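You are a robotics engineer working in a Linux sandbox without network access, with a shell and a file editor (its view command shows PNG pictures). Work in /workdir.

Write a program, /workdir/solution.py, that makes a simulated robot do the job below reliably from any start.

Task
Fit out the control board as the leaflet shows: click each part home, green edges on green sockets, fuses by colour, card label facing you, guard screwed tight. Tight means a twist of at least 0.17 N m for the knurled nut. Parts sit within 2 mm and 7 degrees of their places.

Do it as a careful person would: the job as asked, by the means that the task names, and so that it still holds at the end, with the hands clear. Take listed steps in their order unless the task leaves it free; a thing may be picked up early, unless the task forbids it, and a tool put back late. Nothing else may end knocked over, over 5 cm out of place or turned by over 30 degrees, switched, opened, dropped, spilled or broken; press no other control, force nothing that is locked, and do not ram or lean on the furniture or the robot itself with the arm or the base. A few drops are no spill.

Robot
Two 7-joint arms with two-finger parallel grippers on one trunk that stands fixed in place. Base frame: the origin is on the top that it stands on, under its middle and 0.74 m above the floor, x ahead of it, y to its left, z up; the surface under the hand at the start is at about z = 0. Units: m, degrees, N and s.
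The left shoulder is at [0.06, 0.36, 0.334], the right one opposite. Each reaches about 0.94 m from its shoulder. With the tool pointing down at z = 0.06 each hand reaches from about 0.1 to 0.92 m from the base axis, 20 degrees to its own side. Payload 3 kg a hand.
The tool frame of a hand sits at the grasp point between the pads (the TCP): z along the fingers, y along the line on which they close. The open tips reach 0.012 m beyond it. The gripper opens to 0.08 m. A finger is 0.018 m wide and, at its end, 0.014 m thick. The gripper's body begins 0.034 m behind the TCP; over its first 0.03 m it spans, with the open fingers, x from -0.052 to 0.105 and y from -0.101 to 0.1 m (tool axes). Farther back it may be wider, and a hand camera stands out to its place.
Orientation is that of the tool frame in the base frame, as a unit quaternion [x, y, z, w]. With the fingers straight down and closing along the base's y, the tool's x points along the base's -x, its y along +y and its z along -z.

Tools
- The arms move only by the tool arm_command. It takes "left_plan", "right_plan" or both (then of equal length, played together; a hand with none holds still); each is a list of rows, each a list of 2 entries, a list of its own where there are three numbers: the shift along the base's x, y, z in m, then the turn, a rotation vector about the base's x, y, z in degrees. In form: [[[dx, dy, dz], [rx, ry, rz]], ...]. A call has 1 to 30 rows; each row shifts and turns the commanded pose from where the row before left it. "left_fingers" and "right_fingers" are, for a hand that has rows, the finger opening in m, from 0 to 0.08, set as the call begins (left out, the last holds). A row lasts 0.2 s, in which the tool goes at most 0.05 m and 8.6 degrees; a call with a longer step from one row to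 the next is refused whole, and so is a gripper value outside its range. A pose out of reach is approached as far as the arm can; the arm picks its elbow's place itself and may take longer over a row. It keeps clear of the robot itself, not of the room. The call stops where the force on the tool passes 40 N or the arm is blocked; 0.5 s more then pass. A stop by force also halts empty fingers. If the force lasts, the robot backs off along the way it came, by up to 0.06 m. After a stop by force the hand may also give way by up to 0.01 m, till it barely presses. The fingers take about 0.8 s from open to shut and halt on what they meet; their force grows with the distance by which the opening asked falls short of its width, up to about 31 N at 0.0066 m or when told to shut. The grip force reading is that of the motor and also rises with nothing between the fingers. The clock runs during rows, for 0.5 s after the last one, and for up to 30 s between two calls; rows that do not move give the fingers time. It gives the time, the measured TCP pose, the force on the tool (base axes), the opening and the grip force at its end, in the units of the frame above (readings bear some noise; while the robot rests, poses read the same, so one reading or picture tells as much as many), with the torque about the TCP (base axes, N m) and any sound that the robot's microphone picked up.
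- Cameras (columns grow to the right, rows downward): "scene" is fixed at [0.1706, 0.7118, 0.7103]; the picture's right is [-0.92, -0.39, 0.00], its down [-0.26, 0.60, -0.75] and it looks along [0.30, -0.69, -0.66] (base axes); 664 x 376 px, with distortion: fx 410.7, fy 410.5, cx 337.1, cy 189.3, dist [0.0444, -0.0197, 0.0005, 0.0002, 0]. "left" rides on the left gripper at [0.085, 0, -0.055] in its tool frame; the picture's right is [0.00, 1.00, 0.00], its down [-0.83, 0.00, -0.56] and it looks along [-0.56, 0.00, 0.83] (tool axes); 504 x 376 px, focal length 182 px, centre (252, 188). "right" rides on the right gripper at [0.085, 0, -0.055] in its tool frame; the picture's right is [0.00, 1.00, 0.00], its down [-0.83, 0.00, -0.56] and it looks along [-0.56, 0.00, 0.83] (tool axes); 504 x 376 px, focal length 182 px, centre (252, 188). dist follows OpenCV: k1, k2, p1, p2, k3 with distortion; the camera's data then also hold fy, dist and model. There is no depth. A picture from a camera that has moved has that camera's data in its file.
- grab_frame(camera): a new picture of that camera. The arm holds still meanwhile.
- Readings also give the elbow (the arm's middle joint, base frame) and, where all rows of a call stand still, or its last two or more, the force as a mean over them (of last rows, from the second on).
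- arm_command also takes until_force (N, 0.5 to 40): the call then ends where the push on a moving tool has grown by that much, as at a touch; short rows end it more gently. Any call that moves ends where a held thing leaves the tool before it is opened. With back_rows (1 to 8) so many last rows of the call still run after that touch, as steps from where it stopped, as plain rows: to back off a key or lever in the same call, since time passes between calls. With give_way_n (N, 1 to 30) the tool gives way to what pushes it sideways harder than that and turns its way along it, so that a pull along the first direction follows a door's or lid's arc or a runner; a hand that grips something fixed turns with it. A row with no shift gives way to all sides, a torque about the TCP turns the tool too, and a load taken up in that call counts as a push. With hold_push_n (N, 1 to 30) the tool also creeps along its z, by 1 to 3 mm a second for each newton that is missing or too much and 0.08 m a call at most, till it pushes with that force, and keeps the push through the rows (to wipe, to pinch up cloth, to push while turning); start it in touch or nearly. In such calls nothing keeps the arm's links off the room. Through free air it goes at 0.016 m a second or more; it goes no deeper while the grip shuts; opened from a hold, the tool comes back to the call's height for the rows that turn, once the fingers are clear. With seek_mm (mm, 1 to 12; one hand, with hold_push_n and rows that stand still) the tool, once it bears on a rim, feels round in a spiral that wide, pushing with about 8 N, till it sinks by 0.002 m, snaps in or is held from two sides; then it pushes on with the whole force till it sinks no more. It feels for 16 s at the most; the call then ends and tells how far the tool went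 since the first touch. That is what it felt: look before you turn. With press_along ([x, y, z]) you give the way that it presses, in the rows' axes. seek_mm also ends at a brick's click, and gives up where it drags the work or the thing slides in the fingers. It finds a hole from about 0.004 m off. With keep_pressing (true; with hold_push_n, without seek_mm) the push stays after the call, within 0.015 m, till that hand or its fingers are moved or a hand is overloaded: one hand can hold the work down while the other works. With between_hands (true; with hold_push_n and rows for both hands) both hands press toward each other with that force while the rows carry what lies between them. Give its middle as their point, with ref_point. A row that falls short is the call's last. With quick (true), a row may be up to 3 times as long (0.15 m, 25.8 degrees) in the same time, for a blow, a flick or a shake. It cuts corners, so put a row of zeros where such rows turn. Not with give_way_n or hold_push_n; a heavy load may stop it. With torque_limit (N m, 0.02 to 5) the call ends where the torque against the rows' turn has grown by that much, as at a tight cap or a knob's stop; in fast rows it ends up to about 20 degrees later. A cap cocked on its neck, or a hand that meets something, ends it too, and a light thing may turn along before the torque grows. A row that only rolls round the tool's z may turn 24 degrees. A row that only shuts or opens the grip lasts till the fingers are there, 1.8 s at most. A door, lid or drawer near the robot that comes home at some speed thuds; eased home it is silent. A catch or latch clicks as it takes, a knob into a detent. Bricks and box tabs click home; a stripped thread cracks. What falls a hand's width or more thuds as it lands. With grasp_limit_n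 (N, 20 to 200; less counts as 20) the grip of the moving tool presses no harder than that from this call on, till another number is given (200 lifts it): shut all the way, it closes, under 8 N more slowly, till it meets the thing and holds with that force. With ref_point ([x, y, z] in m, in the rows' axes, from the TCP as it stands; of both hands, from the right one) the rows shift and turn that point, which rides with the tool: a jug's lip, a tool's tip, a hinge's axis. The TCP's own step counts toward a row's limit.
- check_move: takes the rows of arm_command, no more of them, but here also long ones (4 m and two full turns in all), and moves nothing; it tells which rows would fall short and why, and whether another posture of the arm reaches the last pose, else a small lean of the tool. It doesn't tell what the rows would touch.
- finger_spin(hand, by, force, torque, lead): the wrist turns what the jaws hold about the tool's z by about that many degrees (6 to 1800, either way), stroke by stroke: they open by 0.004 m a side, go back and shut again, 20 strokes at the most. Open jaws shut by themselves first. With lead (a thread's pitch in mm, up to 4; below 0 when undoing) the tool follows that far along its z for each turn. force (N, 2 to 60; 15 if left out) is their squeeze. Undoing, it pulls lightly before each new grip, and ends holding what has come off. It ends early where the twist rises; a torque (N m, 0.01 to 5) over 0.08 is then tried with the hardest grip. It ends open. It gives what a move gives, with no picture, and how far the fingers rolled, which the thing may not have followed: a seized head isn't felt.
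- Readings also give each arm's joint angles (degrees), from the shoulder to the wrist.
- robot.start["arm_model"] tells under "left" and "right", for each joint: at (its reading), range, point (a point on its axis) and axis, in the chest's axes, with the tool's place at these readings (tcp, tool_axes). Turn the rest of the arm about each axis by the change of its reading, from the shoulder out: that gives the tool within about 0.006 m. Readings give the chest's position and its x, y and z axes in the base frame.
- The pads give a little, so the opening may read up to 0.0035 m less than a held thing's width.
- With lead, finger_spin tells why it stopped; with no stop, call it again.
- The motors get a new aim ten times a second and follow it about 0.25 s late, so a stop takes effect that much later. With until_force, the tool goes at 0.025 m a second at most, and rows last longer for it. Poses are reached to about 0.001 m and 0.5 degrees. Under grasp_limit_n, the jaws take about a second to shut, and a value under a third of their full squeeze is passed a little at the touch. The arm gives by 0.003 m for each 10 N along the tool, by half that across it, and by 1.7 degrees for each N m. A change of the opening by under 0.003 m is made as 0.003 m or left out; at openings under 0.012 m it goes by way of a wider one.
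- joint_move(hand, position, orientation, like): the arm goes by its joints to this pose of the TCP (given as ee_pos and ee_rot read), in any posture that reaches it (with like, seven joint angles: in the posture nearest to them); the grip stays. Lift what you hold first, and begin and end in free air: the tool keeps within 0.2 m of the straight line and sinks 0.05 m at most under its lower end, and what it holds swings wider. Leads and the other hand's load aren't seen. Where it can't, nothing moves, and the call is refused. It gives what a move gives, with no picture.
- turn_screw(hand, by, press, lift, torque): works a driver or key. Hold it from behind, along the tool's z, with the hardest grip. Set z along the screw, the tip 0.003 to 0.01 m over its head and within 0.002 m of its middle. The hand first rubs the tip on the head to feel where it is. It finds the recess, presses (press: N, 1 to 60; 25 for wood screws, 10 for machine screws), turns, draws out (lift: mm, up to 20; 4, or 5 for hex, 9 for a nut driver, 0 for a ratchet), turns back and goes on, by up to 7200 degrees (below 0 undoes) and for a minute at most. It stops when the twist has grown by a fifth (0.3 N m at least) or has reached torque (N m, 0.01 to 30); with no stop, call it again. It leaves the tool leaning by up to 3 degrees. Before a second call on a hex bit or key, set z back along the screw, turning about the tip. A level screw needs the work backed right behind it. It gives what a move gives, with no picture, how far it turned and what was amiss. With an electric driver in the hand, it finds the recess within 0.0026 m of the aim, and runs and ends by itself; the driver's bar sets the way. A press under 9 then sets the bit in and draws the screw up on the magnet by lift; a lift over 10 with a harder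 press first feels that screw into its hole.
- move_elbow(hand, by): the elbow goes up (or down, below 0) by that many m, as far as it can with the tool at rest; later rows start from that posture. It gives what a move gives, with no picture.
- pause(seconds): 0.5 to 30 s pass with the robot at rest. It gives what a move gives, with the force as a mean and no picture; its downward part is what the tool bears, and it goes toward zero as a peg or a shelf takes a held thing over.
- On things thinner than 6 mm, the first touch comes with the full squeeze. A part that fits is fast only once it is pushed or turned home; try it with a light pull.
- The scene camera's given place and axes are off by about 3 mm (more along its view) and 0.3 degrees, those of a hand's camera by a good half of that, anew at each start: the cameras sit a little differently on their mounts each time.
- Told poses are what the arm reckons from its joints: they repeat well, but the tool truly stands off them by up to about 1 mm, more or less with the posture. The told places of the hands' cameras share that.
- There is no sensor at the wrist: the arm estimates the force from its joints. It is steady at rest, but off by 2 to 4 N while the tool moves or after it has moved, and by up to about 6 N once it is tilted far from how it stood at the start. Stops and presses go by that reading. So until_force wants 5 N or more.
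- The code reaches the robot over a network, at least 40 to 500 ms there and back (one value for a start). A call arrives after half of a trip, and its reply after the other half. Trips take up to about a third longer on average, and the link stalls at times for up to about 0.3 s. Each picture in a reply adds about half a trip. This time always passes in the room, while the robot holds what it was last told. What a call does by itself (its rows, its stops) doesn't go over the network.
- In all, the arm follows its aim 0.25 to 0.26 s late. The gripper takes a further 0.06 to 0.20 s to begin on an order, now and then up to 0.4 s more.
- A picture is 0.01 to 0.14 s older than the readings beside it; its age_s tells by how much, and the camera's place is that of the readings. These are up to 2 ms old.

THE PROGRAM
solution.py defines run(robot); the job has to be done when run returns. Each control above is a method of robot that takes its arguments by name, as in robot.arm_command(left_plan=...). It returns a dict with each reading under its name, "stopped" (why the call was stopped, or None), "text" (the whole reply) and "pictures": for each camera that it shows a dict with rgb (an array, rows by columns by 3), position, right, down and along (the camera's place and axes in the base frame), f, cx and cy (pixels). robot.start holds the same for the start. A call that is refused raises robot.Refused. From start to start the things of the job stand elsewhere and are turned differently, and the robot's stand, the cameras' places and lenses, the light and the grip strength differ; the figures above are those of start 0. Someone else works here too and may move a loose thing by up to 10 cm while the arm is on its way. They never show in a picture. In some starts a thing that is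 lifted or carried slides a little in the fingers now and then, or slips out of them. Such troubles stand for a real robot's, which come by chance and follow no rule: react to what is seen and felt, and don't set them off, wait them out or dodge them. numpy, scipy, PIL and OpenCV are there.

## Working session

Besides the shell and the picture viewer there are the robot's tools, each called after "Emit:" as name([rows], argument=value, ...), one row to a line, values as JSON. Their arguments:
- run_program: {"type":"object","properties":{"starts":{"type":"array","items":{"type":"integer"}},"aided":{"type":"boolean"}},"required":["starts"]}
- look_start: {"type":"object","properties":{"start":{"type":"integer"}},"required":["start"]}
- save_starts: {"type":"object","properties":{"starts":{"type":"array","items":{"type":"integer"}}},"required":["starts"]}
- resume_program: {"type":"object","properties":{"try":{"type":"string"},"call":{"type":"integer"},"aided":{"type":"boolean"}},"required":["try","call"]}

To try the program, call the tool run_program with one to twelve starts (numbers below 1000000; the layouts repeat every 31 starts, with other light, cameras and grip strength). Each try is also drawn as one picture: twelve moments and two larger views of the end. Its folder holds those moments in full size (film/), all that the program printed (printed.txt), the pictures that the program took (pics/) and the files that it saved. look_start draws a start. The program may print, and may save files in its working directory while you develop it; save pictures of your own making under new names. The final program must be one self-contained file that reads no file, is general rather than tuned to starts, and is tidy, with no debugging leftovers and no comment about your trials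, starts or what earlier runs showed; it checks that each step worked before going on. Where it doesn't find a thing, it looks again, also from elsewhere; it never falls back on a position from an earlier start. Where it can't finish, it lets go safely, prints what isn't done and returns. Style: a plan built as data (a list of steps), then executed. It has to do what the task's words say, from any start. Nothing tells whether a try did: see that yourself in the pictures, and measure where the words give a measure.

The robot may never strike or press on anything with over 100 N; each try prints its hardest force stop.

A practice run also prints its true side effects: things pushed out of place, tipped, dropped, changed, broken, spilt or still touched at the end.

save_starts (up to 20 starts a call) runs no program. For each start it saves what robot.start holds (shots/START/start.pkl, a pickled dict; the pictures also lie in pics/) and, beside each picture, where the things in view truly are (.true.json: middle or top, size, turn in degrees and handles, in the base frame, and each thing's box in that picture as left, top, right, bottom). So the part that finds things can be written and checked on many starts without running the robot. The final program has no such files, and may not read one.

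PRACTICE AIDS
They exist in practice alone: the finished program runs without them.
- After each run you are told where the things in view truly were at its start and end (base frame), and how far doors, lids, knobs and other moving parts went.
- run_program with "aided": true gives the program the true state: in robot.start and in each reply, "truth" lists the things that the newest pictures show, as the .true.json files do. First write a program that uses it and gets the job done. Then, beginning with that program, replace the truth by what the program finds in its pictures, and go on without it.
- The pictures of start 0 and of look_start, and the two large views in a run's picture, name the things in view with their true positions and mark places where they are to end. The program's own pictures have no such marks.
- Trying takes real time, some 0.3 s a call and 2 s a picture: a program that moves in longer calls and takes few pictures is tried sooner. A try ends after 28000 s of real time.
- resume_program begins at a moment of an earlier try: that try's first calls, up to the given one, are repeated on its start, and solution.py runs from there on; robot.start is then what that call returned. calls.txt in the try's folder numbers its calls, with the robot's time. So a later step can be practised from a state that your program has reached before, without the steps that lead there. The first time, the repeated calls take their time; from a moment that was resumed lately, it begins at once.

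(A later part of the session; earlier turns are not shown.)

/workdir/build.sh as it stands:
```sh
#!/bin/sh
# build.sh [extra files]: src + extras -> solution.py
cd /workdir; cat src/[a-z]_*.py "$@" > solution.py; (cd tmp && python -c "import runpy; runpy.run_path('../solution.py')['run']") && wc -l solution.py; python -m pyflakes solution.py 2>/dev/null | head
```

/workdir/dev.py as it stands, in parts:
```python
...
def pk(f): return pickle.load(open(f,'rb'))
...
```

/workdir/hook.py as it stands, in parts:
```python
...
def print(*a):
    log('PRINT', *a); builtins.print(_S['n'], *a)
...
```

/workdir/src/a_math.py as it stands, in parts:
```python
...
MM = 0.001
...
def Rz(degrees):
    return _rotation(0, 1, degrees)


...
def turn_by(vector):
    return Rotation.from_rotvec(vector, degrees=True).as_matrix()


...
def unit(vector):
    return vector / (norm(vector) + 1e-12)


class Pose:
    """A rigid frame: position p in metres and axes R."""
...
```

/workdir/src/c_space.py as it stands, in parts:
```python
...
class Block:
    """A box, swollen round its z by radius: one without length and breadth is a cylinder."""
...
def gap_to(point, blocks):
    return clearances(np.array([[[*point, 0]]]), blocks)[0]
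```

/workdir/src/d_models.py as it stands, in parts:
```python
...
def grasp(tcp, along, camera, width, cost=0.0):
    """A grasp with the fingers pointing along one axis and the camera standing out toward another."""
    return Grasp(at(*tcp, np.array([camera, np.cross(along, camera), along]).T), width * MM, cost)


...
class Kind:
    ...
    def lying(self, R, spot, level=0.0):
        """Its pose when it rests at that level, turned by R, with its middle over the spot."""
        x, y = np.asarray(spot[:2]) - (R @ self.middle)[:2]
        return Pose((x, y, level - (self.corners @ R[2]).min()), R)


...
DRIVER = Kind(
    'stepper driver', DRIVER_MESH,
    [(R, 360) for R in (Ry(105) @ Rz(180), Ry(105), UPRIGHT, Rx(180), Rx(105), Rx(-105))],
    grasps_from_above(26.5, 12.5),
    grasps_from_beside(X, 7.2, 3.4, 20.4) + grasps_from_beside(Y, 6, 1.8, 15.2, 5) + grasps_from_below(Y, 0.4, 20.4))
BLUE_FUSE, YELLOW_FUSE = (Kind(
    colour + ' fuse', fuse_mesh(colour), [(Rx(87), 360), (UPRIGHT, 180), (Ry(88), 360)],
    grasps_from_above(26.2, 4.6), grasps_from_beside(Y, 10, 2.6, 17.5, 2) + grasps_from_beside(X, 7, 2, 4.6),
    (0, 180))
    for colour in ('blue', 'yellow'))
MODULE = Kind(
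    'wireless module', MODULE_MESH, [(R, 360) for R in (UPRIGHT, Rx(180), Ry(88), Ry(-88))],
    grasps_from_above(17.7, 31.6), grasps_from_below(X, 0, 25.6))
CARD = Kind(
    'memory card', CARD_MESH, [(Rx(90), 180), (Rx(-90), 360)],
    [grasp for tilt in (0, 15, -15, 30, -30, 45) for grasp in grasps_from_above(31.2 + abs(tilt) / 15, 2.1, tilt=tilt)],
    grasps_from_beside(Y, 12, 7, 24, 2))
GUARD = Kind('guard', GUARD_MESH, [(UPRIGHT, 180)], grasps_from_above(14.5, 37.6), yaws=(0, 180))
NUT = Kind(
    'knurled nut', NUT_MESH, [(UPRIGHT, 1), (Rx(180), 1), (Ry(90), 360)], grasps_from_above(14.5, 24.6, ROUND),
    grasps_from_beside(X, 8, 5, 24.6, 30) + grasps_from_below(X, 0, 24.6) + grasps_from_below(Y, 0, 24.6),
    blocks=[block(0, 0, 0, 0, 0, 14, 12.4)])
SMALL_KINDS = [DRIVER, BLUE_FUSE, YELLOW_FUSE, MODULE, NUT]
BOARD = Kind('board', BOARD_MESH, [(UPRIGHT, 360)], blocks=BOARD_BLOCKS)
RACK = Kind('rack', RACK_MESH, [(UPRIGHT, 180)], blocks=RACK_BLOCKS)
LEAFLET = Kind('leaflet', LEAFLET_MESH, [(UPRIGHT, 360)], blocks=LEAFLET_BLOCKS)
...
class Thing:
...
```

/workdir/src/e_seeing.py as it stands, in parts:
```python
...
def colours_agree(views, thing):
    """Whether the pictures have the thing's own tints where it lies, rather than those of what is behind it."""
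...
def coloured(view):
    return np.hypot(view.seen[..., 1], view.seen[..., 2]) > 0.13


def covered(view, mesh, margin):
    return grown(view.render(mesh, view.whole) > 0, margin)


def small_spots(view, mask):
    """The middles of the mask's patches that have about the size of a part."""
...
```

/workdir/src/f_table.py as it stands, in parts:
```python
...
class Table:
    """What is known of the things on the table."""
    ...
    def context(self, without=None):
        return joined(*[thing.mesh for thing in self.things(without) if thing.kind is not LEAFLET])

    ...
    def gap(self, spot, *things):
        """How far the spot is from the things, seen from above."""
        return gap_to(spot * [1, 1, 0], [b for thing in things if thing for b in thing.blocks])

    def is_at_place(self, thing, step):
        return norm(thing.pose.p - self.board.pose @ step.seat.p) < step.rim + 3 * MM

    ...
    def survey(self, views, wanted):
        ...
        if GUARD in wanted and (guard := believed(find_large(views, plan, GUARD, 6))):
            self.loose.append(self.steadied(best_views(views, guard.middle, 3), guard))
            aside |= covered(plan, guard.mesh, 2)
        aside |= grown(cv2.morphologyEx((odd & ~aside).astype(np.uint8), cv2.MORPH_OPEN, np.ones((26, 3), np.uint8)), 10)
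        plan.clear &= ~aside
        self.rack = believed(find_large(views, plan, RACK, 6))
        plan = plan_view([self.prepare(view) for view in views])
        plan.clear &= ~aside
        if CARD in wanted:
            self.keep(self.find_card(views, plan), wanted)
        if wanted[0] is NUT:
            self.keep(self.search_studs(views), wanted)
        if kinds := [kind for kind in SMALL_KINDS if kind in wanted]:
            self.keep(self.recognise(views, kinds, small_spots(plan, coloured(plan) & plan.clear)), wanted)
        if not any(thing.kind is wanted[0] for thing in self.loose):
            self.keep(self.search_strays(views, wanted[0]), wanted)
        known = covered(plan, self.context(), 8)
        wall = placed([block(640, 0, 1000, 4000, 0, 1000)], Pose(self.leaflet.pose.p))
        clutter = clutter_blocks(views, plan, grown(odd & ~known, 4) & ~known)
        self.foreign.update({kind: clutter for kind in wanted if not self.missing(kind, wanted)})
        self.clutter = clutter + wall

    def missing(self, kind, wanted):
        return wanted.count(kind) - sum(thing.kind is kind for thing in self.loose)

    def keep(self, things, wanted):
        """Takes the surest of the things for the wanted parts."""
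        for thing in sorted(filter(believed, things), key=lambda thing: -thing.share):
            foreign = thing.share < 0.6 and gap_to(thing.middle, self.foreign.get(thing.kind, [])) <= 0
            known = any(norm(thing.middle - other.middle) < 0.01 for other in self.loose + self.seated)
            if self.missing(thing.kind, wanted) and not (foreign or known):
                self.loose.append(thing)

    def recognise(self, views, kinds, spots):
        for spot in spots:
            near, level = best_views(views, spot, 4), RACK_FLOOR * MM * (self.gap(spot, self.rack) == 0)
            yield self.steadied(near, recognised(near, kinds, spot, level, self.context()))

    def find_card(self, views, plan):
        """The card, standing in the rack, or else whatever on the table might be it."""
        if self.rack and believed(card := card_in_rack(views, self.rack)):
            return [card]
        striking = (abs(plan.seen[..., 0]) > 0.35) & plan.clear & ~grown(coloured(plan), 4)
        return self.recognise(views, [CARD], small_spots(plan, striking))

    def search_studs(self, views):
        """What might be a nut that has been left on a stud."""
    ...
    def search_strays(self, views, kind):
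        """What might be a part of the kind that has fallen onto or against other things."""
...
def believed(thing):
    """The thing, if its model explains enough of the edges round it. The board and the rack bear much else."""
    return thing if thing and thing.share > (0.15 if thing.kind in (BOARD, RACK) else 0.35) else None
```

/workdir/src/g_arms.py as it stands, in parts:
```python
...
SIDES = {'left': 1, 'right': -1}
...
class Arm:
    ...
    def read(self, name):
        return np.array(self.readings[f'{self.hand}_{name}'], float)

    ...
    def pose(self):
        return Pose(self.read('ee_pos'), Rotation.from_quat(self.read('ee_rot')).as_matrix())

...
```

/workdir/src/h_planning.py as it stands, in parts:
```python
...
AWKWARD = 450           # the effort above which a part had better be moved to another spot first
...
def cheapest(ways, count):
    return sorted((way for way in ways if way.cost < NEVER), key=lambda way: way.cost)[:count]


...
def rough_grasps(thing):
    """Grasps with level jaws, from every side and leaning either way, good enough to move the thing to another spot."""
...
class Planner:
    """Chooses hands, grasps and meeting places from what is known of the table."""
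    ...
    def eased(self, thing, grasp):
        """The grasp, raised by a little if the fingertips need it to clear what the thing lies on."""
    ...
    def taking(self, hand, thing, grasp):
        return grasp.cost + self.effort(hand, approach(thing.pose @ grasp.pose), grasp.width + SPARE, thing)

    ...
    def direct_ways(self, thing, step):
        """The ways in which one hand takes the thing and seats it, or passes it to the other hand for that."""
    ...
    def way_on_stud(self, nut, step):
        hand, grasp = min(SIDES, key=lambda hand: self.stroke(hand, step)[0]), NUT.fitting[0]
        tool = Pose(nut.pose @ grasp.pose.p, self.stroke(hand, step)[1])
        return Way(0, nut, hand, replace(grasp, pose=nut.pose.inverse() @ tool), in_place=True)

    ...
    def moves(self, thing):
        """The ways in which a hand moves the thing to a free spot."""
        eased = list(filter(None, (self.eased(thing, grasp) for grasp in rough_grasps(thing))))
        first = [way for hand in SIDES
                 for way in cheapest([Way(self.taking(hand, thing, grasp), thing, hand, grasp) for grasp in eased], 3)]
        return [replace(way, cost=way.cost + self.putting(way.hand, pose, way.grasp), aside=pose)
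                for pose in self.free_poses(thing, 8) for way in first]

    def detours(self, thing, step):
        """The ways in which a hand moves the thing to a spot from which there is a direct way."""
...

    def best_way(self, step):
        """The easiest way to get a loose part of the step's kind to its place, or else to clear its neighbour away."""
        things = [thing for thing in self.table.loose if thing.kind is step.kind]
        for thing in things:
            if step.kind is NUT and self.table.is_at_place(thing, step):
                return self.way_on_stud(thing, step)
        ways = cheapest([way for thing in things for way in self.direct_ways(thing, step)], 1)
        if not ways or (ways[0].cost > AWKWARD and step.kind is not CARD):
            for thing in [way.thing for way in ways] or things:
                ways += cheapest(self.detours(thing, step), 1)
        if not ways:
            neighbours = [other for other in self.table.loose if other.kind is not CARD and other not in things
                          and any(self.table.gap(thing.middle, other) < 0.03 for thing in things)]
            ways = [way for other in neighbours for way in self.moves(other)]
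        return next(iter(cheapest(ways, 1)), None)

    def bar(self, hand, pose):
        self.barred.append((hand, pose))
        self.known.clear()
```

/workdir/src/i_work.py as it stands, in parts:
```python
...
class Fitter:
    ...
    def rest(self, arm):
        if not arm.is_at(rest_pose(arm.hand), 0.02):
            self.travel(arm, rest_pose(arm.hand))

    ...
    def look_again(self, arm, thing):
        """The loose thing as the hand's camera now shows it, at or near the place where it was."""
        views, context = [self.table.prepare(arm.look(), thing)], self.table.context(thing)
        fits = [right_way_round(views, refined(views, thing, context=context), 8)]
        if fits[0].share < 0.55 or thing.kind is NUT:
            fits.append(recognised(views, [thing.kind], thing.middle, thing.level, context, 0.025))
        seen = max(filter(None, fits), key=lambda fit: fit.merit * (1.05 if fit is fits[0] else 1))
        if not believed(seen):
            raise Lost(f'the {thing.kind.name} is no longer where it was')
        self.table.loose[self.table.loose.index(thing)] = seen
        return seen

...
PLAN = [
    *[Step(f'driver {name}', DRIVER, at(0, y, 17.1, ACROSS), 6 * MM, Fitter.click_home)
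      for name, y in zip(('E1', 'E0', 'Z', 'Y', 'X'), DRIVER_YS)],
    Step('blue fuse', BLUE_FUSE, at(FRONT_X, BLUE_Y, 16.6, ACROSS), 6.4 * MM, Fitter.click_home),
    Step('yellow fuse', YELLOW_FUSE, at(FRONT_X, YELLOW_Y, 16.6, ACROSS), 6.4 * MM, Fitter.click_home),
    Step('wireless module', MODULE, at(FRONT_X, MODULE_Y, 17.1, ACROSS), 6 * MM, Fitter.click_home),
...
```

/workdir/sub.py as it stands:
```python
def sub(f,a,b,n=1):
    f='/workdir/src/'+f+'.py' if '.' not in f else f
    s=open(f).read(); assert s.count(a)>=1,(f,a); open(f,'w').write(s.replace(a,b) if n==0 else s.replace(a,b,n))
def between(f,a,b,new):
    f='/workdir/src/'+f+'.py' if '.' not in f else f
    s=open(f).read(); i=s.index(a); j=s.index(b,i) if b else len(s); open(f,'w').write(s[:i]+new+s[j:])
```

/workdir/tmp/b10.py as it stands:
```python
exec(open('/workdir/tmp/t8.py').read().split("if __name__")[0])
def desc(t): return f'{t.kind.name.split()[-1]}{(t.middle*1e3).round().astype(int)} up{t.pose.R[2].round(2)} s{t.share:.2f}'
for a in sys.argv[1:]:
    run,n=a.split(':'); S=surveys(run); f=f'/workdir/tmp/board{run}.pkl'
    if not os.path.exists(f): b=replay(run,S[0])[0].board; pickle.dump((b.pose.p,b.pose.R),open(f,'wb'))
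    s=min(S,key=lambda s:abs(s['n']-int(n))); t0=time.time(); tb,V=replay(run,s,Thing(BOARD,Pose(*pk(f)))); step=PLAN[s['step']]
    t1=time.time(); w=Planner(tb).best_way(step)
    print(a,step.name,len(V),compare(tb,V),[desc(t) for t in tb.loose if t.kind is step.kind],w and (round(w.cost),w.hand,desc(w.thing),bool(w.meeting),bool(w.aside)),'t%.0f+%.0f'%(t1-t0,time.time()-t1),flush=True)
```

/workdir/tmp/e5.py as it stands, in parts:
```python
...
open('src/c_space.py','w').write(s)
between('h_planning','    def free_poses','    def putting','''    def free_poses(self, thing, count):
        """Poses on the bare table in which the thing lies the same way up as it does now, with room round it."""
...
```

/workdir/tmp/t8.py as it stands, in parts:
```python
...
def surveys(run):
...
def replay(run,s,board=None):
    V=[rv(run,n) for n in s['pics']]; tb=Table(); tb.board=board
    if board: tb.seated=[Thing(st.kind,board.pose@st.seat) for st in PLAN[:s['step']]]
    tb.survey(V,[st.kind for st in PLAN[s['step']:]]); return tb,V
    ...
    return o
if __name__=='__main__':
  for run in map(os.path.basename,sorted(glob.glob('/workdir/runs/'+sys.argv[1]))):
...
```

View /workdir/tmp/m.png

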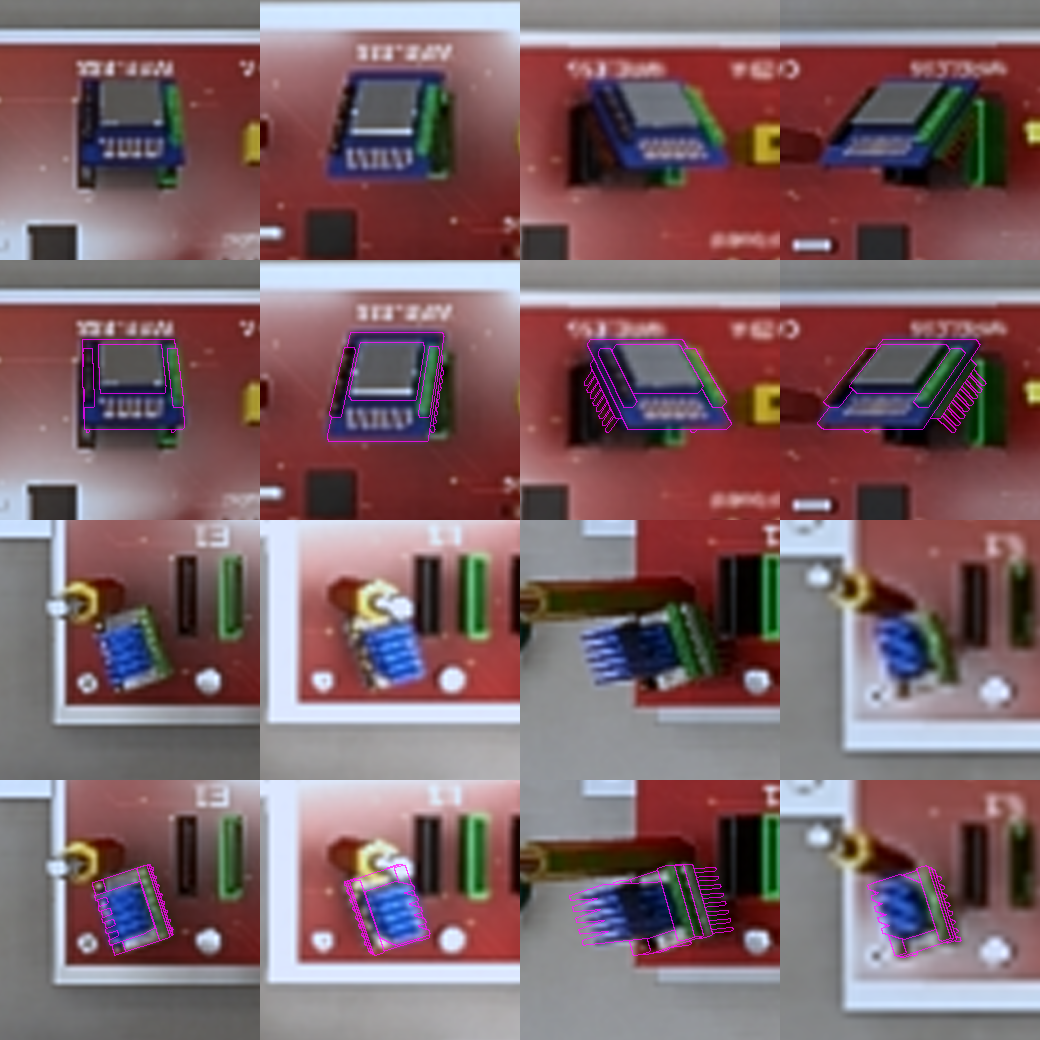

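```bash
cd /workdir; cat > tmp/e7.py <<'EOF'
exec(open('/workdir/sub.py').read())
between('f_table','        if CARD in wanted:','        known = covered(plan, self.context(), 8)','''        self.find_small(views, plan, wanted)
''')
sub('f_table','''    def missing(self, kind, wanted):''','''    def find_small(self, views, plan, wanted):
        """Finds the wanted parts on the table and in the rack, and the next one also where it may have fallen."""
        found = list(self.find_card(views, plan)) if CARD in wanted else []
        if wanted[0] is NUT:
            found += self.search_studs(views)
        if kinds := [kind for kind in SMALL_KINDS if kind in wanted]:
            found += self.recognise(views, kinds, small_spots(plan, coloured(plan) & plan.clear))
        self.keep([thing for thing in found if thing and thing.share > 0.5], wanted)
        if self.missing(wanted[0], wanted):
            found += self.search_strays(views, wanted[0])
        self.keep(found, wanted)

    def missing(self, kind, wanted):''')
between('h_planning','    def best_way(self, step):','    def bar(self','''    def ways(self, things, step):
        """The easiest ways to get one of the things to its place, or else to clear its neighbour away."""
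        ways = cheapest([way for thing in things for way in self.direct_ways(thing, step)], 1)
        if not ways or (ways[0].cost > AWKWARD and step.kind is not CARD):
            for thing in [way.thing for way in ways] or things:
                ways += cheapest(self.detours(thing, step), 1)
        if not ways:
            neighbours = [other for other in self.table.loose if other.kind is not CARD and other not in things
                          and any(self.table.gap(thing.middle, other) < 0.03 for thing in things)]
            ways = [way for other in neighbours for way in self.moves(other)]
        return cheapest(ways, 1)

    def best_way(self, step):
        """How to go about the step, with a part that lies on the board before any other; None if there is no way."""
        things = [thing for thing in self.table.loose if thing.kind is step.kind]
        on_board = [thing for thing in things if self.table.gap(thing.middle, self.table.board) == 0]
        for thing in on_board:
            if step.kind is NUT and self.table.is_at_place(thing, step):
                return self.way_on_stud(thing, step)
        return next(iter(self.ways(on_board, step) or self.ways(things, step)), None)

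''')
sub('i_work',"        if not believed(seen):\n","        if not (believed(seen) or (seen.share > 0.12 and colours_agree(views, seen))):\n")
EOF
./py tmp/e7.py; ./build.sh hook.py; grep -n "look_again" runs/029_start109/log.txt | tail -8 | cut -c1-200; (./py tmp/b10.py 029_start98:850 029_start102:878 029_start102:110 > tmp/o1.txt 2>&1 &) ; ./py tmp/b10.py 029_start95:1 029_start109:1 029_start109:1100 027_start78:1; sleep 45; cat tmp/o1.txt
```

```text
2130 solution.py
1431: 806 1540.1     look_again right knurled nut[358.5 64.9 12.6]h135 up[-1.  0.  0.] s0.42
1519: 852 1644.0     look_again right knurled nut[358.8 64.5 12.3]h136 up[-1.  0.  0.] s0.41
1606: 897 1743.8     look_again right knurled nut[358.8 64.8 12.4]h134 up[-1.  0.  0.] s0.43
1693: 942 1842.2     look_again right knurled nut[358.9 64.7 12.4]h135 up[-1.  0.  0.] s0.43
1780: 987 1937.4     look_again right knurled nut[358.7 64.7 12.5]h134 up[-1.  0.  0.] s0.41
1867:1032 2037.8     look_again right knurled nut[358.6 64.6 12.4]h135 up[-1.  0.  0.] s0.41
1954:1077 2138.7     look_again right knurled nut[358.6 64.8 12.6]h135 up[-1.  0.  0.] s0.42
2041:1122 2234.0     look_again right knurled nut[358.8 64.7 12.3]h135 up[-1.  0.  0.] s0.41
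029_start95:1 driver E1 8 [] ['driver[458 267   7] up[ 0.97  0.   -0.26] s0.81', 'driver[149 213   9] up[ 0.97  0.   -0.26] s0.78', 'driver[238 290   8] up[ 0.97  0.   -0.26] s0.77', 'driver[248 232   9] up[ 0.97  0.   -0.26] s0.68', 'driver[ 130 -121    7] up[ 0.97  0.   -0.26] s0.66'] (72, 'right', 'driver[458 267   7] up[ 0.97  0.   -0.26] s0.81', True, False) t65+2
029_start109:1 driver E1 8 [] ['driver[ 51 213   9] up[ 0.97  0.   -0.26] s0.80', 'driver[171 -85   8] up[ 0.97  0.   -0.26] s0.78', 'driver[353  75   8] up[ 0.97  0.   -0.26] s0.76', 'driver[235 195   8] up[ 0.97  0.   -0.26] s0.70', 'driver[388  29   7] up[ 0.97  0.   -0.26] s0.67'] (165, 'right', 'driver[353  75   8] up[ 0.97  0.   -0.26] s0.76', True, False) t51+0
029_start109:1100 left nut 16 [] ['nut[359  65  12] up[-1.  0.  0.] s0.41'] (495, 'right', 'nut[359  65  12] up[-1.  0.  0.] s0.41', False, True) t50+11
027_start78:1 driver E1 8 [] ['driver[171 -84   8] up[ 0.97  0.   -0.26] s0.73', 'driver[352  76   8] up[ 0.97  0.   -0.26] s0.69', 'driver[ 50 212   8] up[ 0.97  0.   -0.26] s0.68', 'driver[388  30   8] up[ 0.97  0.   -0.26] s0.64', 'driver[235 195   8] up[ 0.97  0.   -0.26] s0.61'] (174, 'right', 'driver[352  76   8] up[ 0.97  0.   -0.26] s0.69', True, False) t44+0
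029_start98:850 guard 16 [] ['guard[343  -3  69] up[-0.01 -0.03  1.  ] s0.63'] (113, 'left', 'guard[343  -3  69] up[-0.01 -0.03  1.  ] s0.63', False, False) t96+0
029_start102:878 wireless module 16 [] ['module[284  82  30] up[0.   0.57 0.82] s0.62'] None t85+7
029_start102:110 driver E1 16 [] ['driver[320 409   9] up[ 0.97  0.   -0.26] s0.84', 'driver[452  16   9] up[ 0.97  0.   -0.26] s0.80', 'driver[188 165   8] up[ 0.97  0.   -0.26] s0.79', 'driver[175 240   8] up[ 0.97  0.   -0.26] s0.77', 'driver[358  14  30] up[-0.01  0.04  1.  ] s0.52'] (302, 'right', 'driver[188 165   8] up[ 0.97  0.   -0.26] s0.79', True, False) t113+1
```

```bash
cd /workdir; cat > tmp/scn.py <<'EOF'
exec(open('/workdir/tmp/t8.py').read().split("if __name__")[0])
KINDS={k.name:k for k in (DRIVER,BLUE_FUSE,YELLOW_FUSE,MODULE,CARD,GUARD,NUT,BOARD,RACK,LEAFLET)}
def desc(t): return f'{t.kind.name.split()[-1]}{(t.middle*1e3).round().astype(int)} up{t.pose.R[2].round(2)} s{t.share:.2f}'
def wd(w): return w and (round(w.cost),w.hand,desc(w.thing),'meet' if w.meeting else '','aside' if w.aside else '')
def scene(run,n):
    g=f'/workdir/tmp/scene_{run}_{n}.pkl'; P=lambda t:t and (t.kind.name,t.pose.p,t.pose.R,t.share); U=lambda t:t and Thing(KINDS[t[0]],Pose(t[1],t[2]),t[3])
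    if not os.path.exists(g):
        S=surveys(run); f=f'/workdir/tmp/board{run}.pkl'
        if not os.path.exists(f): b=replay(run,S[0])[0].board; pickle.dump((b.pose.p,b.pose.R),open(f,'wb'))
        s=min(S,key=lambda s:abs(s['n']-n)); tb,V=replay(run,s,Thing(BOARD,Pose(*pk(f))))
        pickle.dump((s['step'],[P(t) for t in (tb.leaflet,tb.board,tb.rack)],[P(t) for t in tb.loose],[P(t) for t in tb.seated],[(b.pose.p,b.pose.R,b.half,b.radius) for b in tb.clutter]),open(g,'wb'))
    step,big,loose,seated,cl=pk(g); tb=Table(); tb.leaflet,tb.board,tb.rack=map(U,big); tb.loose=list(map(U,loose)); tb.seated=list(map(U,seated)); tb.clutter=[Block(Pose(p,R),h,r) for p,R,h,r in cl]
    return tb,PLAN[step]
EOF
cat > tmp/b12.py <<'EOF'
exec(open('/workdir/tmp/scn.py').read())
run,n=sys.argv[1].split(':'); tb,step=scene(run,int(n)); pl=Planner(tb)
t=[t for t in tb.loose if t.kind is step.kind and tb.gap(t.middle,tb.board)==0][0]; print(desc(t))
G=list(rough_grasps(t)); E=[e for e in (pl.eased(t,g) for g in G) if e]; print(len(G),len(E),[(round(e.cost),round(e.width*1e3),[round(min(pl.taking(h,t,e),9999)) for h in SIDES]) for e in E][:12])
EOF
./py tmp/b12.py 029_start102:878 > tmp/o1.txt 2>&1 & ./py tmp/b12.py 029_start102:110; wait; cat tmp/o1.txt
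```

```text
Traceback (most recent call last):
  File "/workdir/tmp/b12.py", line 3, in <module>
    t=[t for t in tb.loose if t.kind is step.kind and tb.gap(t.middle,tb.board)==0][0]; print(desc(t))
      ~~~~~~~~~~~~~~~~~~~~~~~~~~~~~~~~~~~~~~~~~~~~~~~~~~~~~~~~~~~~~~~~~~~~~~~~~~~~~^^^
IndexError: list index out of rangeTraceback (most recent call last):
  File "/workdir/tmp/b12.py", line 3, in <module>
    t=[t for t in tb.loose if t.kind is step.kind and tb.gap(t.middle,tb.board)==0][0]; print(desc(t))
      ~~~~~~~~~~~~~~~~~~~~~~~~~~~~~~~~~~~~~~~~~~~~~~~~~~~~~~~~~~~~~~~~~~~~~~~~~~~~~^^^
IndexError: list index out of range
```

```bash
cd /workdir; ./py - <<'EOF'
exec(open('/workdir/sub.py').read())
sub('f_table','gap_to(spot * [1, 1, 0], [b','gap_to([*spot[:2], 1.5 * MM], [b')
EOF
./py tmp/b12.py 029_start102:878; ./py tmp/b12.py 029_start102:110; cat py
```

```text
module[284  82  30] up[0.   0.57 0.82] s0.62
168 105 [(123, 27, [9999, 226]), (178, 27, [265, 324]), (243, 27, [332, 426]), (178, 27, [389, 277]), (203, 27, [427, 300]), (195, 33, [9999, 325]), (240, 33, [305, 351]), (315, 33, [373, 439]), (399, 33, [527, 605]), (250, 33, [537, 369]), (275, 33, [476, 389]), (217, 37, [9999, 363])]
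driver[358  14  30] up[-0.01  0.04  1.  ] s0.52
168 47 [(435, 25, [545, 553]), (417, 24, [613, 617]), (71, 20, [196, 192]), (161, 20, [285, 285]), (245, 20, [446, 446]), (365, 20, [629, 630]), (0, 15, [125, 121]), (55, 15, [181, 180]), (130, 15, [256, 253]), (204, 15, [342, 337]), (55, 15, [228, 240]), (80, 15, [279, 9999])]
#!/bin/sh
cd /workdir; OMP_NUM_THREADS=1 PYTHONPATH=/workdir:$PYTHONPATH exec python "$@"
```

```bash
cd /workdir; ./py - <<'EOF'
exec(open('/workdir/sub.py').read())
between('d_models','        up = max((rest[2]','    def lying(self','''        up = max((Rz(yaw) @ rest[2] for rest, _ in self.rests for yaw in self.yaws), key=lambda up: up @ R[2])
        return R @ turn_by(np.degrees(np.arccos(min(up @ R[2], 1))) * unit(np.cross(up, R[2]))) if up @ R[2] > 0.5 else R

''')
EOF
cat > tmp/b13.py <<'EOF'
exec(open('/workdir/tmp/scn.py').read())
for a in sys.argv[1:]:
    run,n=a.split(':'); tb,step=scene(run,int(n)); t0=time.time(); w=Planner(tb).best_way(step); print(a,wd(w),w and w.aside and (w.aside.p.round(3),w.aside.R[2].round(2),(w.aside@w.grasp.pose).R[:,2].round(2)),'t%.0f'%(time.time()-t0))
EOF
./py tmp/b13.py 029_start102:878 029_start102:110; ./build.sh hook.py
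```

```text
029_start102:878 (417, 'right', 'module[284  82  30] up[0.   0.57 0.82] s0.62', '', 'aside') (array([ 0.42, -0.06,  0.  ]), array([0., 0., 1.]), array([-0.49, -0.28, -0.82])) t6
029_start102:110 (411, 'right', 'driver[358  14  30] up[-0.01  0.04  1.  ] s0.52', '', 'aside') (array([0.44, 0.08, 0.  ]), array([-0.,  0.,  1.]), array([-0.04, -0.  , -1.  ])) t7
2130 solution.py
```

Emit:
run_program(starts=[124,125,127,130,134,139,142,146], aided=true)

```text
start 124: the program ran to its end; ended at 1177 s after 727 calls; force stops 1, the hardest at 60 N; side effects: none; picture: runs/030_start124/film.png
truly, at the start (base frame, m): driver guard middle [0.534, -0.148, 0.005], turned 5.0 degrees; stepper driver middle [0.401, 0.289, 0.008], turned -91.0 degrees; stepper driver middle [0.383, 0.353, 0.008], turned 113.0 degrees; stepper driver middle [0.43, 0.171, 0.008], turned 175.0 degrees; stepper driver middle [0.236, 0.236, 0.008], turned -89.0 degrees; stepper driver middle [0.323, 0.319, 0.008], turned 119.0 degrees; fuse middle [0.355, -0.09, 0.002], turned -111.0 degrees; fuse middle [0.307, -0.068, 0.002], turned -103.0 degrees; wireless module middle [0.442, 0.042, 0.007], turned 81.0 degrees; knurled nut middle [0.344, -0.144, 0.007], turned -158.0 degrees; knurled nut middle [0.417, -0.062, 0.007], turned 137.0 degrees; leaflet middle [0.607, 0.19, 0.133], turned -99.0 degrees
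truly, at the end (base frame, m): driver guard middle [0.343, 0.091, 0.051], turned 90.0 degrees; stepper driver middle [0.343, 0.118, 0.029], turned -90.0 degrees; stepper driver middle [0.343, 0.09, 0.029], turned -90.0 degrees; stepper driver middle [0.343, 0.146, 0.029], turned -90.0 degrees; fuse middle [0.285, 0.162, 0.026], turned 90.0 degrees; fuse middle [0.285, 0.128, 0.026], turned 90.0 degrees; wireless module middle [0.285, 0.082, 0.023], turned -90.0 degrees; memory card middle [0.285, 0.028, 0.031], turned -90.0 degrees; knurled nut middle [0.343, 0.175, 0.063], turned -125.0 degrees; knurled nut middle [0.343, 0.005, 0.063], turned 139.0 degrees; ring gear middle [0.185, -0.8, 0.008], turned -90.0 degrees; cross brace middle [0.35, -0.755, 0.005], turned -82.0 degrees; sun gear middle [0.35, -0.865, 0.034], turned -80.0 degrees; cracked gear middle [0.3, 0.53, 0.012], turned -90.0 degrees; gearbox base middle [0.25, -1.025, 0.034], turned -90.0 degrees
605 left nut: the knurled nut slipped out of the left hand

start 125: the program ran to its end; ended at 1731 s after 831 calls; force stops 0; side effects: none; picture: runs/030_start125/film.png
truly, at the start (base frame, m): driver guard middle [0.407, -0.123, 0.005], turned -94.0 degrees; stepper driver middle [0.452, 0.224, 0.008], turned -50.0 degrees; stepper driver middle [0.206, 0.206, 0.008], turned 50.0 degrees; stepper driver middle [0.4, 0.266, 0.008], turned 110.0 degrees; stepper driver middle [0.32, 0.337, 0.008], turned 133.0 degrees; stepper driver middle [0.18, 0.119, 0.008], turned -61.0 degrees; fuse middle [0.247, -0.049, 0.002], turned 7.0 degrees; fuse middle [0.311, -0.134, 0.002], turned -124.0 degrees; wireless module middle [0.161, 0.255, 0.007], turned 9.0 degrees;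 knurled nut middle [0.433, 0.11, 0.007], turned -69.0 degrees; knurled nut middle [0.179, 0.072, 0.007], turned 102.0 degrees; leaflet middle [0.595, 0.065, 0.133], turned -87.0 degrees
truly, at the end (base frame, m): driver guard middle [0.407, -0.123, 0.005], turned -94.0 degrees; stepper driver middle [0.343, 0.168, 0.029], turned -90.0 degrees; stepper driver middle [0.343, 0.14, 0.029], turned -90.0 degrees; stepper driver middle [0.343, 0.196, 0.029], turned -90.0 degrees; stepper driver middle [0.343, 0.112, 0.029], turned -90.0 degrees; stepper driver middle [0.343, 0.084, 0.029], turned -90.0 degrees; wireless module middle [0.285, 0.132, 0.024], turned -90.0 degrees; memory card middle [0.126, -0.063, 0.021], turned -92.0 degrees; knurled nut middle [0.433, 0.11, 0.007], turned -69.0 degrees; knurled nut middle [0.179, 0.072, 0.007], turned 102.0 degrees; clamp knob middle [0.32, 0.718, 0.099], turned -90.0 degrees; gear guard middle [0.32, 0.739, 0.088], turned -90.0 degrees; new gear middle [0.32, 0.718, 0.072], turned -82.0 degrees; ring gear middle [0.185, -0.75, 0.008], turned -90.0 degrees; cross brace middle [0.35, -0.705, 0.005], turned -82.0 degrees; sun gear middle [0.35, -0.815, 0.034], turned -80.0 degrees
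482 memory card: the memory card is no longer where it was
534 memory card: the memory card is no longer where it was
581 memory card: the memory card is no longer where it was
632 memory card: the memory card is no longer where it was
678 memory card: the memory card is no longer where it was
724 memory card: the memory card is no longer where it was
776 memory card: the memory card is no longer where it was
828 memory card: the memory card is no longer where it was
831 Not done: memory card, guard, right nut, left nut

start 127: the program ran to its end; ended at 1343 s after 758 calls; force stops 1, the hardest at 40 N; side effects: none; picture: runs/030_start127/film.png
truly, at the start (base frame, m): driver guard middle [0.362, -0.188, 0.005], turned -92.0 degrees; stepper driver middle [0.153, 0.245, 0.008], turned -171.0 degrees; stepper driver middle [0.326, 0.292, 0.008], turned 125.0 degrees; stepper driver middle [0.262, 0.272, 0.008], turned 98.0 degrees; stepper driver middle [0.217, 0.072, 0.008], turned 180.0 degrees; stepper driver middle [0.443, -0.082, 0.008], turned -120.0 degrees; fuse middle [0.292, -0.213, 0.002], turned 150.0 degrees; fuse middle [0.151, 0.026, 0.002], turned -131.0 degrees; wireless module middle [0.183, 0.157, 0.007], turned -81.0 degrees; memory card middle [0.231, -0.263, 0.021], turned -91.0 degrees; knurled nut middle [0.458, 0.082, 0.007], turned 129.0 degrees; knurled nut middle [0.236, -0.102, 0.007], turned 94.0 degrees; leaflet middle [0.629, -0.02, 0.133], turned -85.0 degrees; slot rack middle [0.232, -0.213, 0.009], turned -91.0 degrees
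truly, at the end (base frame, m): driver guard middle [0.343, 0.04, 0.051], turned -90.0 degrees; stepper driver middle [0.343, 0.096, 0.029], turned -90.0 degrees; stepper driver middle [0.343, 0.012, 0.029], turned -90.0 degrees; stepper driver middle [0.343, 0.04, 0.029], turned -90.0 degrees; stepper driver middle [0.343, -0.016, 0.029], turned -90.0 degrees; stepper driver middle [0.343, 0.068, 0.029], turned -91.0 degrees; fuse middle [0.285, 0.112, 0.026], turned 90.0 degrees; fuse middle [0.285, 0.078, 0.026], turned 90.0 degrees; wireless module middle [0.285, 0.032, 0.024], turned -90.0 degrees; memory card middle [0.285, -0.022, 0.03], turned -89.0 degrees; knurled nut middle [0.343, 0.125, 0.063], turned -44.0 degrees; knurled nut middle [0.343, -0.045, 0.063], turned -152.0 degrees; clamp knob middle [0.32, 0.618, 0.099], turned -90.0 degrees; gear guard middle [0.32, 0.639, 0.088], turned -90.0 degrees; new gear middle [0.32, 0.618, 0.072], turned -82.0 degrees; scrap tray middle [0.33, 0.83, 0.014], turned -90.0 degrees
127 driver Z: the stepper driver slipped out of the left hand

start 130: the program ran to its end; ended at 1348 s after 845 calls; force stops 1, the hardest at 50 N; side effects: none; picture: runs/030_start130/film.png
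truly, at the start (base frame, m): driver guard middle [0.323, -0.165, 0.005], turned -15.0 degrees; stepper driver middle [0.368, 0.432, 0.008], turned 96.0 degrees; stepper driver middle [0.238, 0.498, 0.008], turned -55.0 degrees; stepper driver middle [0.304, -0.001, 0.008], turned -148.0 degrees; stepper driver middle [0.42, 0.448, 0.008], turned -74.0 degrees; stepper driver middle [0.195, 0.201, 0.008], turned 140.0 degrees; fuse middle [0.434, 0.052, 0.002], turned -16.0 degrees; fuse middle [0.366, 0.034, 0.002], turned -82.0 degrees; wireless module middle [0.393, 0.325, 0.007], turned 75.0 degrees; knurled nut middle [0.42, 0.256, 0.007], turned 126.0 degrees; knurled nut middle [0.334, -0.083, 0.007], turned 69.0 degrees; leaflet middle [0.601, 0.2, 0.133], turned -88.0 degrees
truly, at the end (base frame, m): driver guard middle [0.343, 0.19, 0.051], turned 90.0 degrees; stepper driver middle [0.343, 0.19, 0.029], turned -90.0 degrees; stepper driver middle [0.343, 0.246, 0.029], turned -90.0 degrees; stepper driver middle [0.343, 0.134, 0.029], turned -90.0 degrees; stepper driver middle [0.343, 0.162, 0.029], turned -90.0 degrees; stepper driver middle [0.343, 0.218, 0.029], turned -90.0 degrees; fuse middle [0.285, 0.262, 0.026], turned 90.0 degrees; fuse middle [0.285, 0.228, 0.026], turned 90.0 degrees; wireless module middle [0.285, 0.182, 0.024], turned -89.0 degrees; memory card middle [0.285, 0.128, 0.03], turned -90.0 degrees; knurled nut middle [0.343, 0.105, 0.063], turned 106.0 degrees; ring gear middle [0.185, -0.7, 0.008], turned -90.0 degrees; sun gear middle [0.35, -0.765, 0.034], turned -80.0 degrees; cracked gear middle [0.3, 0.63, 0.012], turned -90.0 degrees; cross brace middle [0.35, -0.655, 0.005], turned -82.0 degrees; gearbox base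 middle [0.25, -0.925, 0.034], turned -90.0 degrees
172 driver Y: the stepper driver slipped out of the right hand
474 yellow fuse: the yellow fuse slipped out of the right hand

start 134: the program ran to its end; ended at 1691 s after 863 calls; force stops 0; side effects: none; picture: runs/030_start134/film.png
truly, at the start (base frame, m): driver guard middle [0.425, -0.195, 0.005], turned 80.0 degrees; stepper driver middle [0.397, 0.143, 0.008], turned -75.0 degrees; stepper driver middle [0.249, 0.241, 0.008], turned 42.0 degrees; stepper driver middle [0.321, 0.331, 0.008], turned 98.0 degrees; stepper driver middle [0.448, 0.158, 0.008], turned 148.0 degrees; stepper driver middle [0.393, 0.254, 0.008], turned -99.0 degrees; fuse middle [0.213, -0.151, 0.002], turned 4.0 degrees; fuse middle [0.2, -0.002, 0.002], turned 96.0 degrees; wireless module middle [0.142, 0.21, 0.007], turned -13.0 degrees; memory card middle [0.337, -0.223, 0.021], turned -74.0 degrees; knurled nut middle [0.173, 0.123, 0.007], turned 51.0 degrees; knurled nut middle [0.103, 0.018, 0.007], turned 133.0 degrees; leaflet middle [0.633, 0.11, 0.133], turned -82.0 degrees; slot rack middle [0.322, -0.175, 0.009], turned -74.0 degrees
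truly, at the end (base frame, m): driver guard middle [0.343, 0.09, 0.051], turned 90.0 degrees; stepper driver middle [0.343, 0.146, 0.029], turned -90.0 degrees; stepper driver middle [0.343, 0.062, 0.029], turned -90.0 degrees; stepper driver middle [0.343, 0.09, 0.029], turned -90.0 degrees; stepper driver middle [0.343, 0.034, 0.029], turned -90.0 degrees; stepper driver middle [0.343, 0.118, 0.029], turned -90.0 degrees; fuse middle [0.285, 0.163, 0.026], turned 90.0 degrees; fuse middle [0.285, 0.128, 0.026], turned 90.0 degrees; wireless module middle [0.285, 0.082, 0.023], turned -90.0 degrees; memory card middle [0.285, 0.028, 0.03], turned -90.0 degrees; knurled nut middle [0.343, 0.005, 0.063], turned 55.0 degrees; knurled nut middle [0.343, 0.175, 0.063], turned 175.0 degrees; gear guard middle [0.32, 0.689, 0.088], turned -90.0 degrees; new gear middle [0.32, 0.668, 0.072], turned -82.0 degrees; ring gear middle [0.185, -0.8, 0.008], turned -90.0 degrees; cross brace middle [0.35, -0.755, 0.005], turned -82.0 degrees
32 driver E1: the stepper driver slipped out of the right hand
129 driver E0: the left hand did not get hold of the stepper driver
181 driver E0: the stepper driver slipped out of the left hand

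start 139: the program ran to its end; ended at 1365 s after 784 calls; force stops 0; side effects: none; picture: runs/030_start139/film.png
truly, at the start (base frame, m): driver guard middle [0.397, -0.236, 0.005], turned -81.0 degrees; stepper driver middle [0.107, 0.211, 0.008], turned -116.0 degrees; stepper driver middle [0.143, -0.009, 0.008], turned 109.0 degrees; stepper driver middle [0.302, 0.305, 0.008], turned -29.0 degrees; stepper driver middle [0.215, 0.165, 0.008], turned 113.0 degrees; stepper driver middle [0.448, 0.021, 0.008], turned -138.0 degrees; fuse middle [0.112, -0.198, 0.002], turned -50.0 degrees; fuse middle [0.178, -0.175, 0.002], turned -27.0 degrees; wireless module middle [0.369, 0.13, 0.007], turned 116.0 degrees; knurled nut middle [0.305, -0.293, 0.007], turned -106.0 degrees; knurled nut middle [0.57, -0.177, 0.007], turned 38.0 degrees; leaflet middle [0.629, 0.081, 0.133], turned -88.0 degrees; slot rack middle [0.234, -0.209, 0.009], turned -99.0 degrees
truly, at the end (base frame, m): driver guard middle [0.343, -0.01, 0.051], turned -90.0 degrees; stepper driver middle [0.343, -0.01, 0.029], turned -90.0 degrees; stepper driver middle [0.343, 0.018, 0.029], turned -90.0 degrees; stepper driver middle [0.343, 0.046, 0.029], turned -90.0 degrees; stepper driver middle [0.343, -0.038, 0.029], turned -90.0 degrees; stepper driver middle [0.343, -0.066, 0.029], turned -90.0 degrees; fuse middle [0.285, 0.062, 0.026], turned 90.0 degrees; fuse middle [0.285, 0.028, 0.026], turned 90.0 degrees; wireless module middle [0.285, -0.018, 0.024], turned -90.0 degrees; memory card middle [0.285, -0.072, 0.03], turned -90.0 degrees; knurled nut middle [0.343, -0.095, 0.063], turned -93.0 degrees; knurled nut middle [0.343, 0.075, 0.063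], turned 152.0 degrees; clamp knob middle [0.32, 0.568, 0.099], turned -90.0 degrees; gear guard middle [0.32, 0.589, 0.088], turned -90.0 degrees; new gear middle [0.32, 0.568, 0.072], turned -82.0 degrees; scrap tray middle [0.33, 0.78, 0.014], turned -90.0 degrees
34 driver E1: the stepper driver slipped out of the right hand

start 142: the program ran to its end; ended at 1732 s after 999 calls; force stops 0; side effects: none; picture: runs/030_start142/film.png
truly, at the start (base frame, m): driver guard middle [0.348, -0.316, 0.005], turned 10.0 degrees; stepper driver middle [0.048, 0.211, 0.008], turned 147.0 degrees; stepper driver middle [0.44, 0.042, 0.008], turned -77.0 degrees; stepper driver middle [0.331, 0.199, 0.008], turned -13.0 degrees; stepper driver middle [0.502, 0.241, 0.008], turned 147.0 degrees; stepper driver middle [0.42, -0.168, 0.008], turned 11.0 degrees; fuse middle [0.217, -0.275, 0.002], turned 118.0 degrees; fuse middle [0.362, -0.198, 0.002], turned -100.0 degrees; wireless module middle [0.443, 0.141, 0.007], turned 117.0 degrees; memory card middle [0.103, -0.182, 0.021], turned -96.0 degrees; knurled nut middle [0.318, -0.386, 0.007], turned 45.0 degrees; knurled nut middle [0.111, -0.023, 0.007], turned -17.0 degrees; leaflet middle [0.608, -0.047, 0.133], turned -95.0 degrees
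truly, at the end (base frame, m): driver guard middle [0.343, -0.01, 0.051], turned 90.0 degrees; stepper driver middle [0.343, 0.046, 0.029], turned -90.0 degrees; stepper driver middle [0.343, 0.018, 0.029], turned -90.0 degrees; stepper driver middle [0.343, -0.038, 0.029], turned -90.0 degrees; stepper driver middle [0.343, -0.01, 0.029], turned -90.0 degrees; stepper driver middle [0.343, -0.066, 0.029], turned -90.0 degrees; fuse middle [0.285, 0.062, 0.026], turned 90.0 degrees; fuse middle [0.285, 0.028, 0.026], turned 90.0 degrees; wireless module middle [0.285, -0.018, 0.023], turned -90.0 degrees; memory card middle [0.285, -0.072, 0.03], turned -90.0 degrees; knurled nut middle [0.343, -0.095, 0.063], turned -59.0 degrees; knurled nut middle [0.343, 0.075, 0.063], turned -115.0 degrees; scrap tray middle [0.33, 0.78, 0.014], turned -90.0 degrees; cross brace middle [0.35, -0.855, 0.005], turned -82.0 degrees; ring gear middle [0.185, -0.9, 0.008], turned -90.0 degrees; sun gear middle [0.35, -0.965, 0.034], turned -80.0 degrees
136 driver Z: the stepper driver slipped out of the right hand
239 driver Y: the stepper driver slipped out of the right hand
553 memory card: the memory card is no longer where it was
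601 memory card: the memory card is no longer where it was
657 memory card: the memory card is no longer where it was
705 memory card: no memory card is found within reach

start 146: the program ran to its end; ended at 1204 s after 721 calls; force stops 1, the hardest at 52 N; side effects: none; picture: runs/030_start146/film.png
truly, at the start (base frame, m): driver guard middle [0.472, -0.062, 0.005], turned -69.0 degrees; stepper driver middle [0.182, 0.32, 0.008], turned 41.0 degrees; stepper driver middle [0.166, 0.226, 0.008], turned 110.0 degrees; stepper driver middle [0.427, 0.187, 0.008], turned -141.0 degrees; stepper driver middle [0.192, 0.133, 0.008], turned 168.0 degrees; stepper driver middle [0.387, 0.433, 0.008], turned -43.0 degrees; fuse middle [0.195, -0.128, 0.002], turned -118.0 degrees; fuse middle [0.314, 0.023, 0.002], turned 51.0 degrees; wireless module middle [0.211, 0.419, 0.007], turned -116.0 degrees; memory card middle [0.257, -0.142, 0.021], turned -91.0 degrees; knurled nut middle [0.495, 0.175, 0.007], turned -88.0 degrees; leaflet middle [0.632, 0.286, 0.133], turned -87.0 degrees
truly, at the end (base frame, m): driver guard middle [0.343, 0.191, 0.051], turned -90.0 degrees; stepper driver middle [0.343, 0.246, 0.029], turned -90.0 degrees; stepper driver middle [0.343, 0.218, 0.029], turned -90.0 degrees; stepper driver middle [0.343, 0.162, 0.029], turned -90.0 degrees; stepper driver middle [0.343, 0.19, 0.029], turned -90.0 degrees; stepper driver middle [0.343, 0.134, 0.029], turned -90.0 degrees; fuse middle [0.285, 0.262, 0.026], turned 90.0 degrees; fuse middle [0.285, 0.228, 0.026], turned 90.0 degrees; wireless module middle [0.285, 0.182, 0.023], turned -90.0 degrees; memory card middle [0.285, 0.128, 0.03],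 turned -89.0 degrees; knurled nut middle [0.343, 0.275, 0.063], turned 113.0 degrees; knurled nut middle [0.343, 0.105, 0.063], turned 147.0 degrees; ring gear middle [0.185, -0.7, 0.008], turned -90.0 degrees; sun gear middle [0.35, -0.765, 0.034], turned -80.0 degrees; cracked gear middle [0.3, 0.63, 0.012], turned -90.0 degrees; cross brace middle [0.35, -0.655, 0.005], turned -82.0 degrees
128 driver Z: the left hand does not get to [0.44 0.26 0.12]
```

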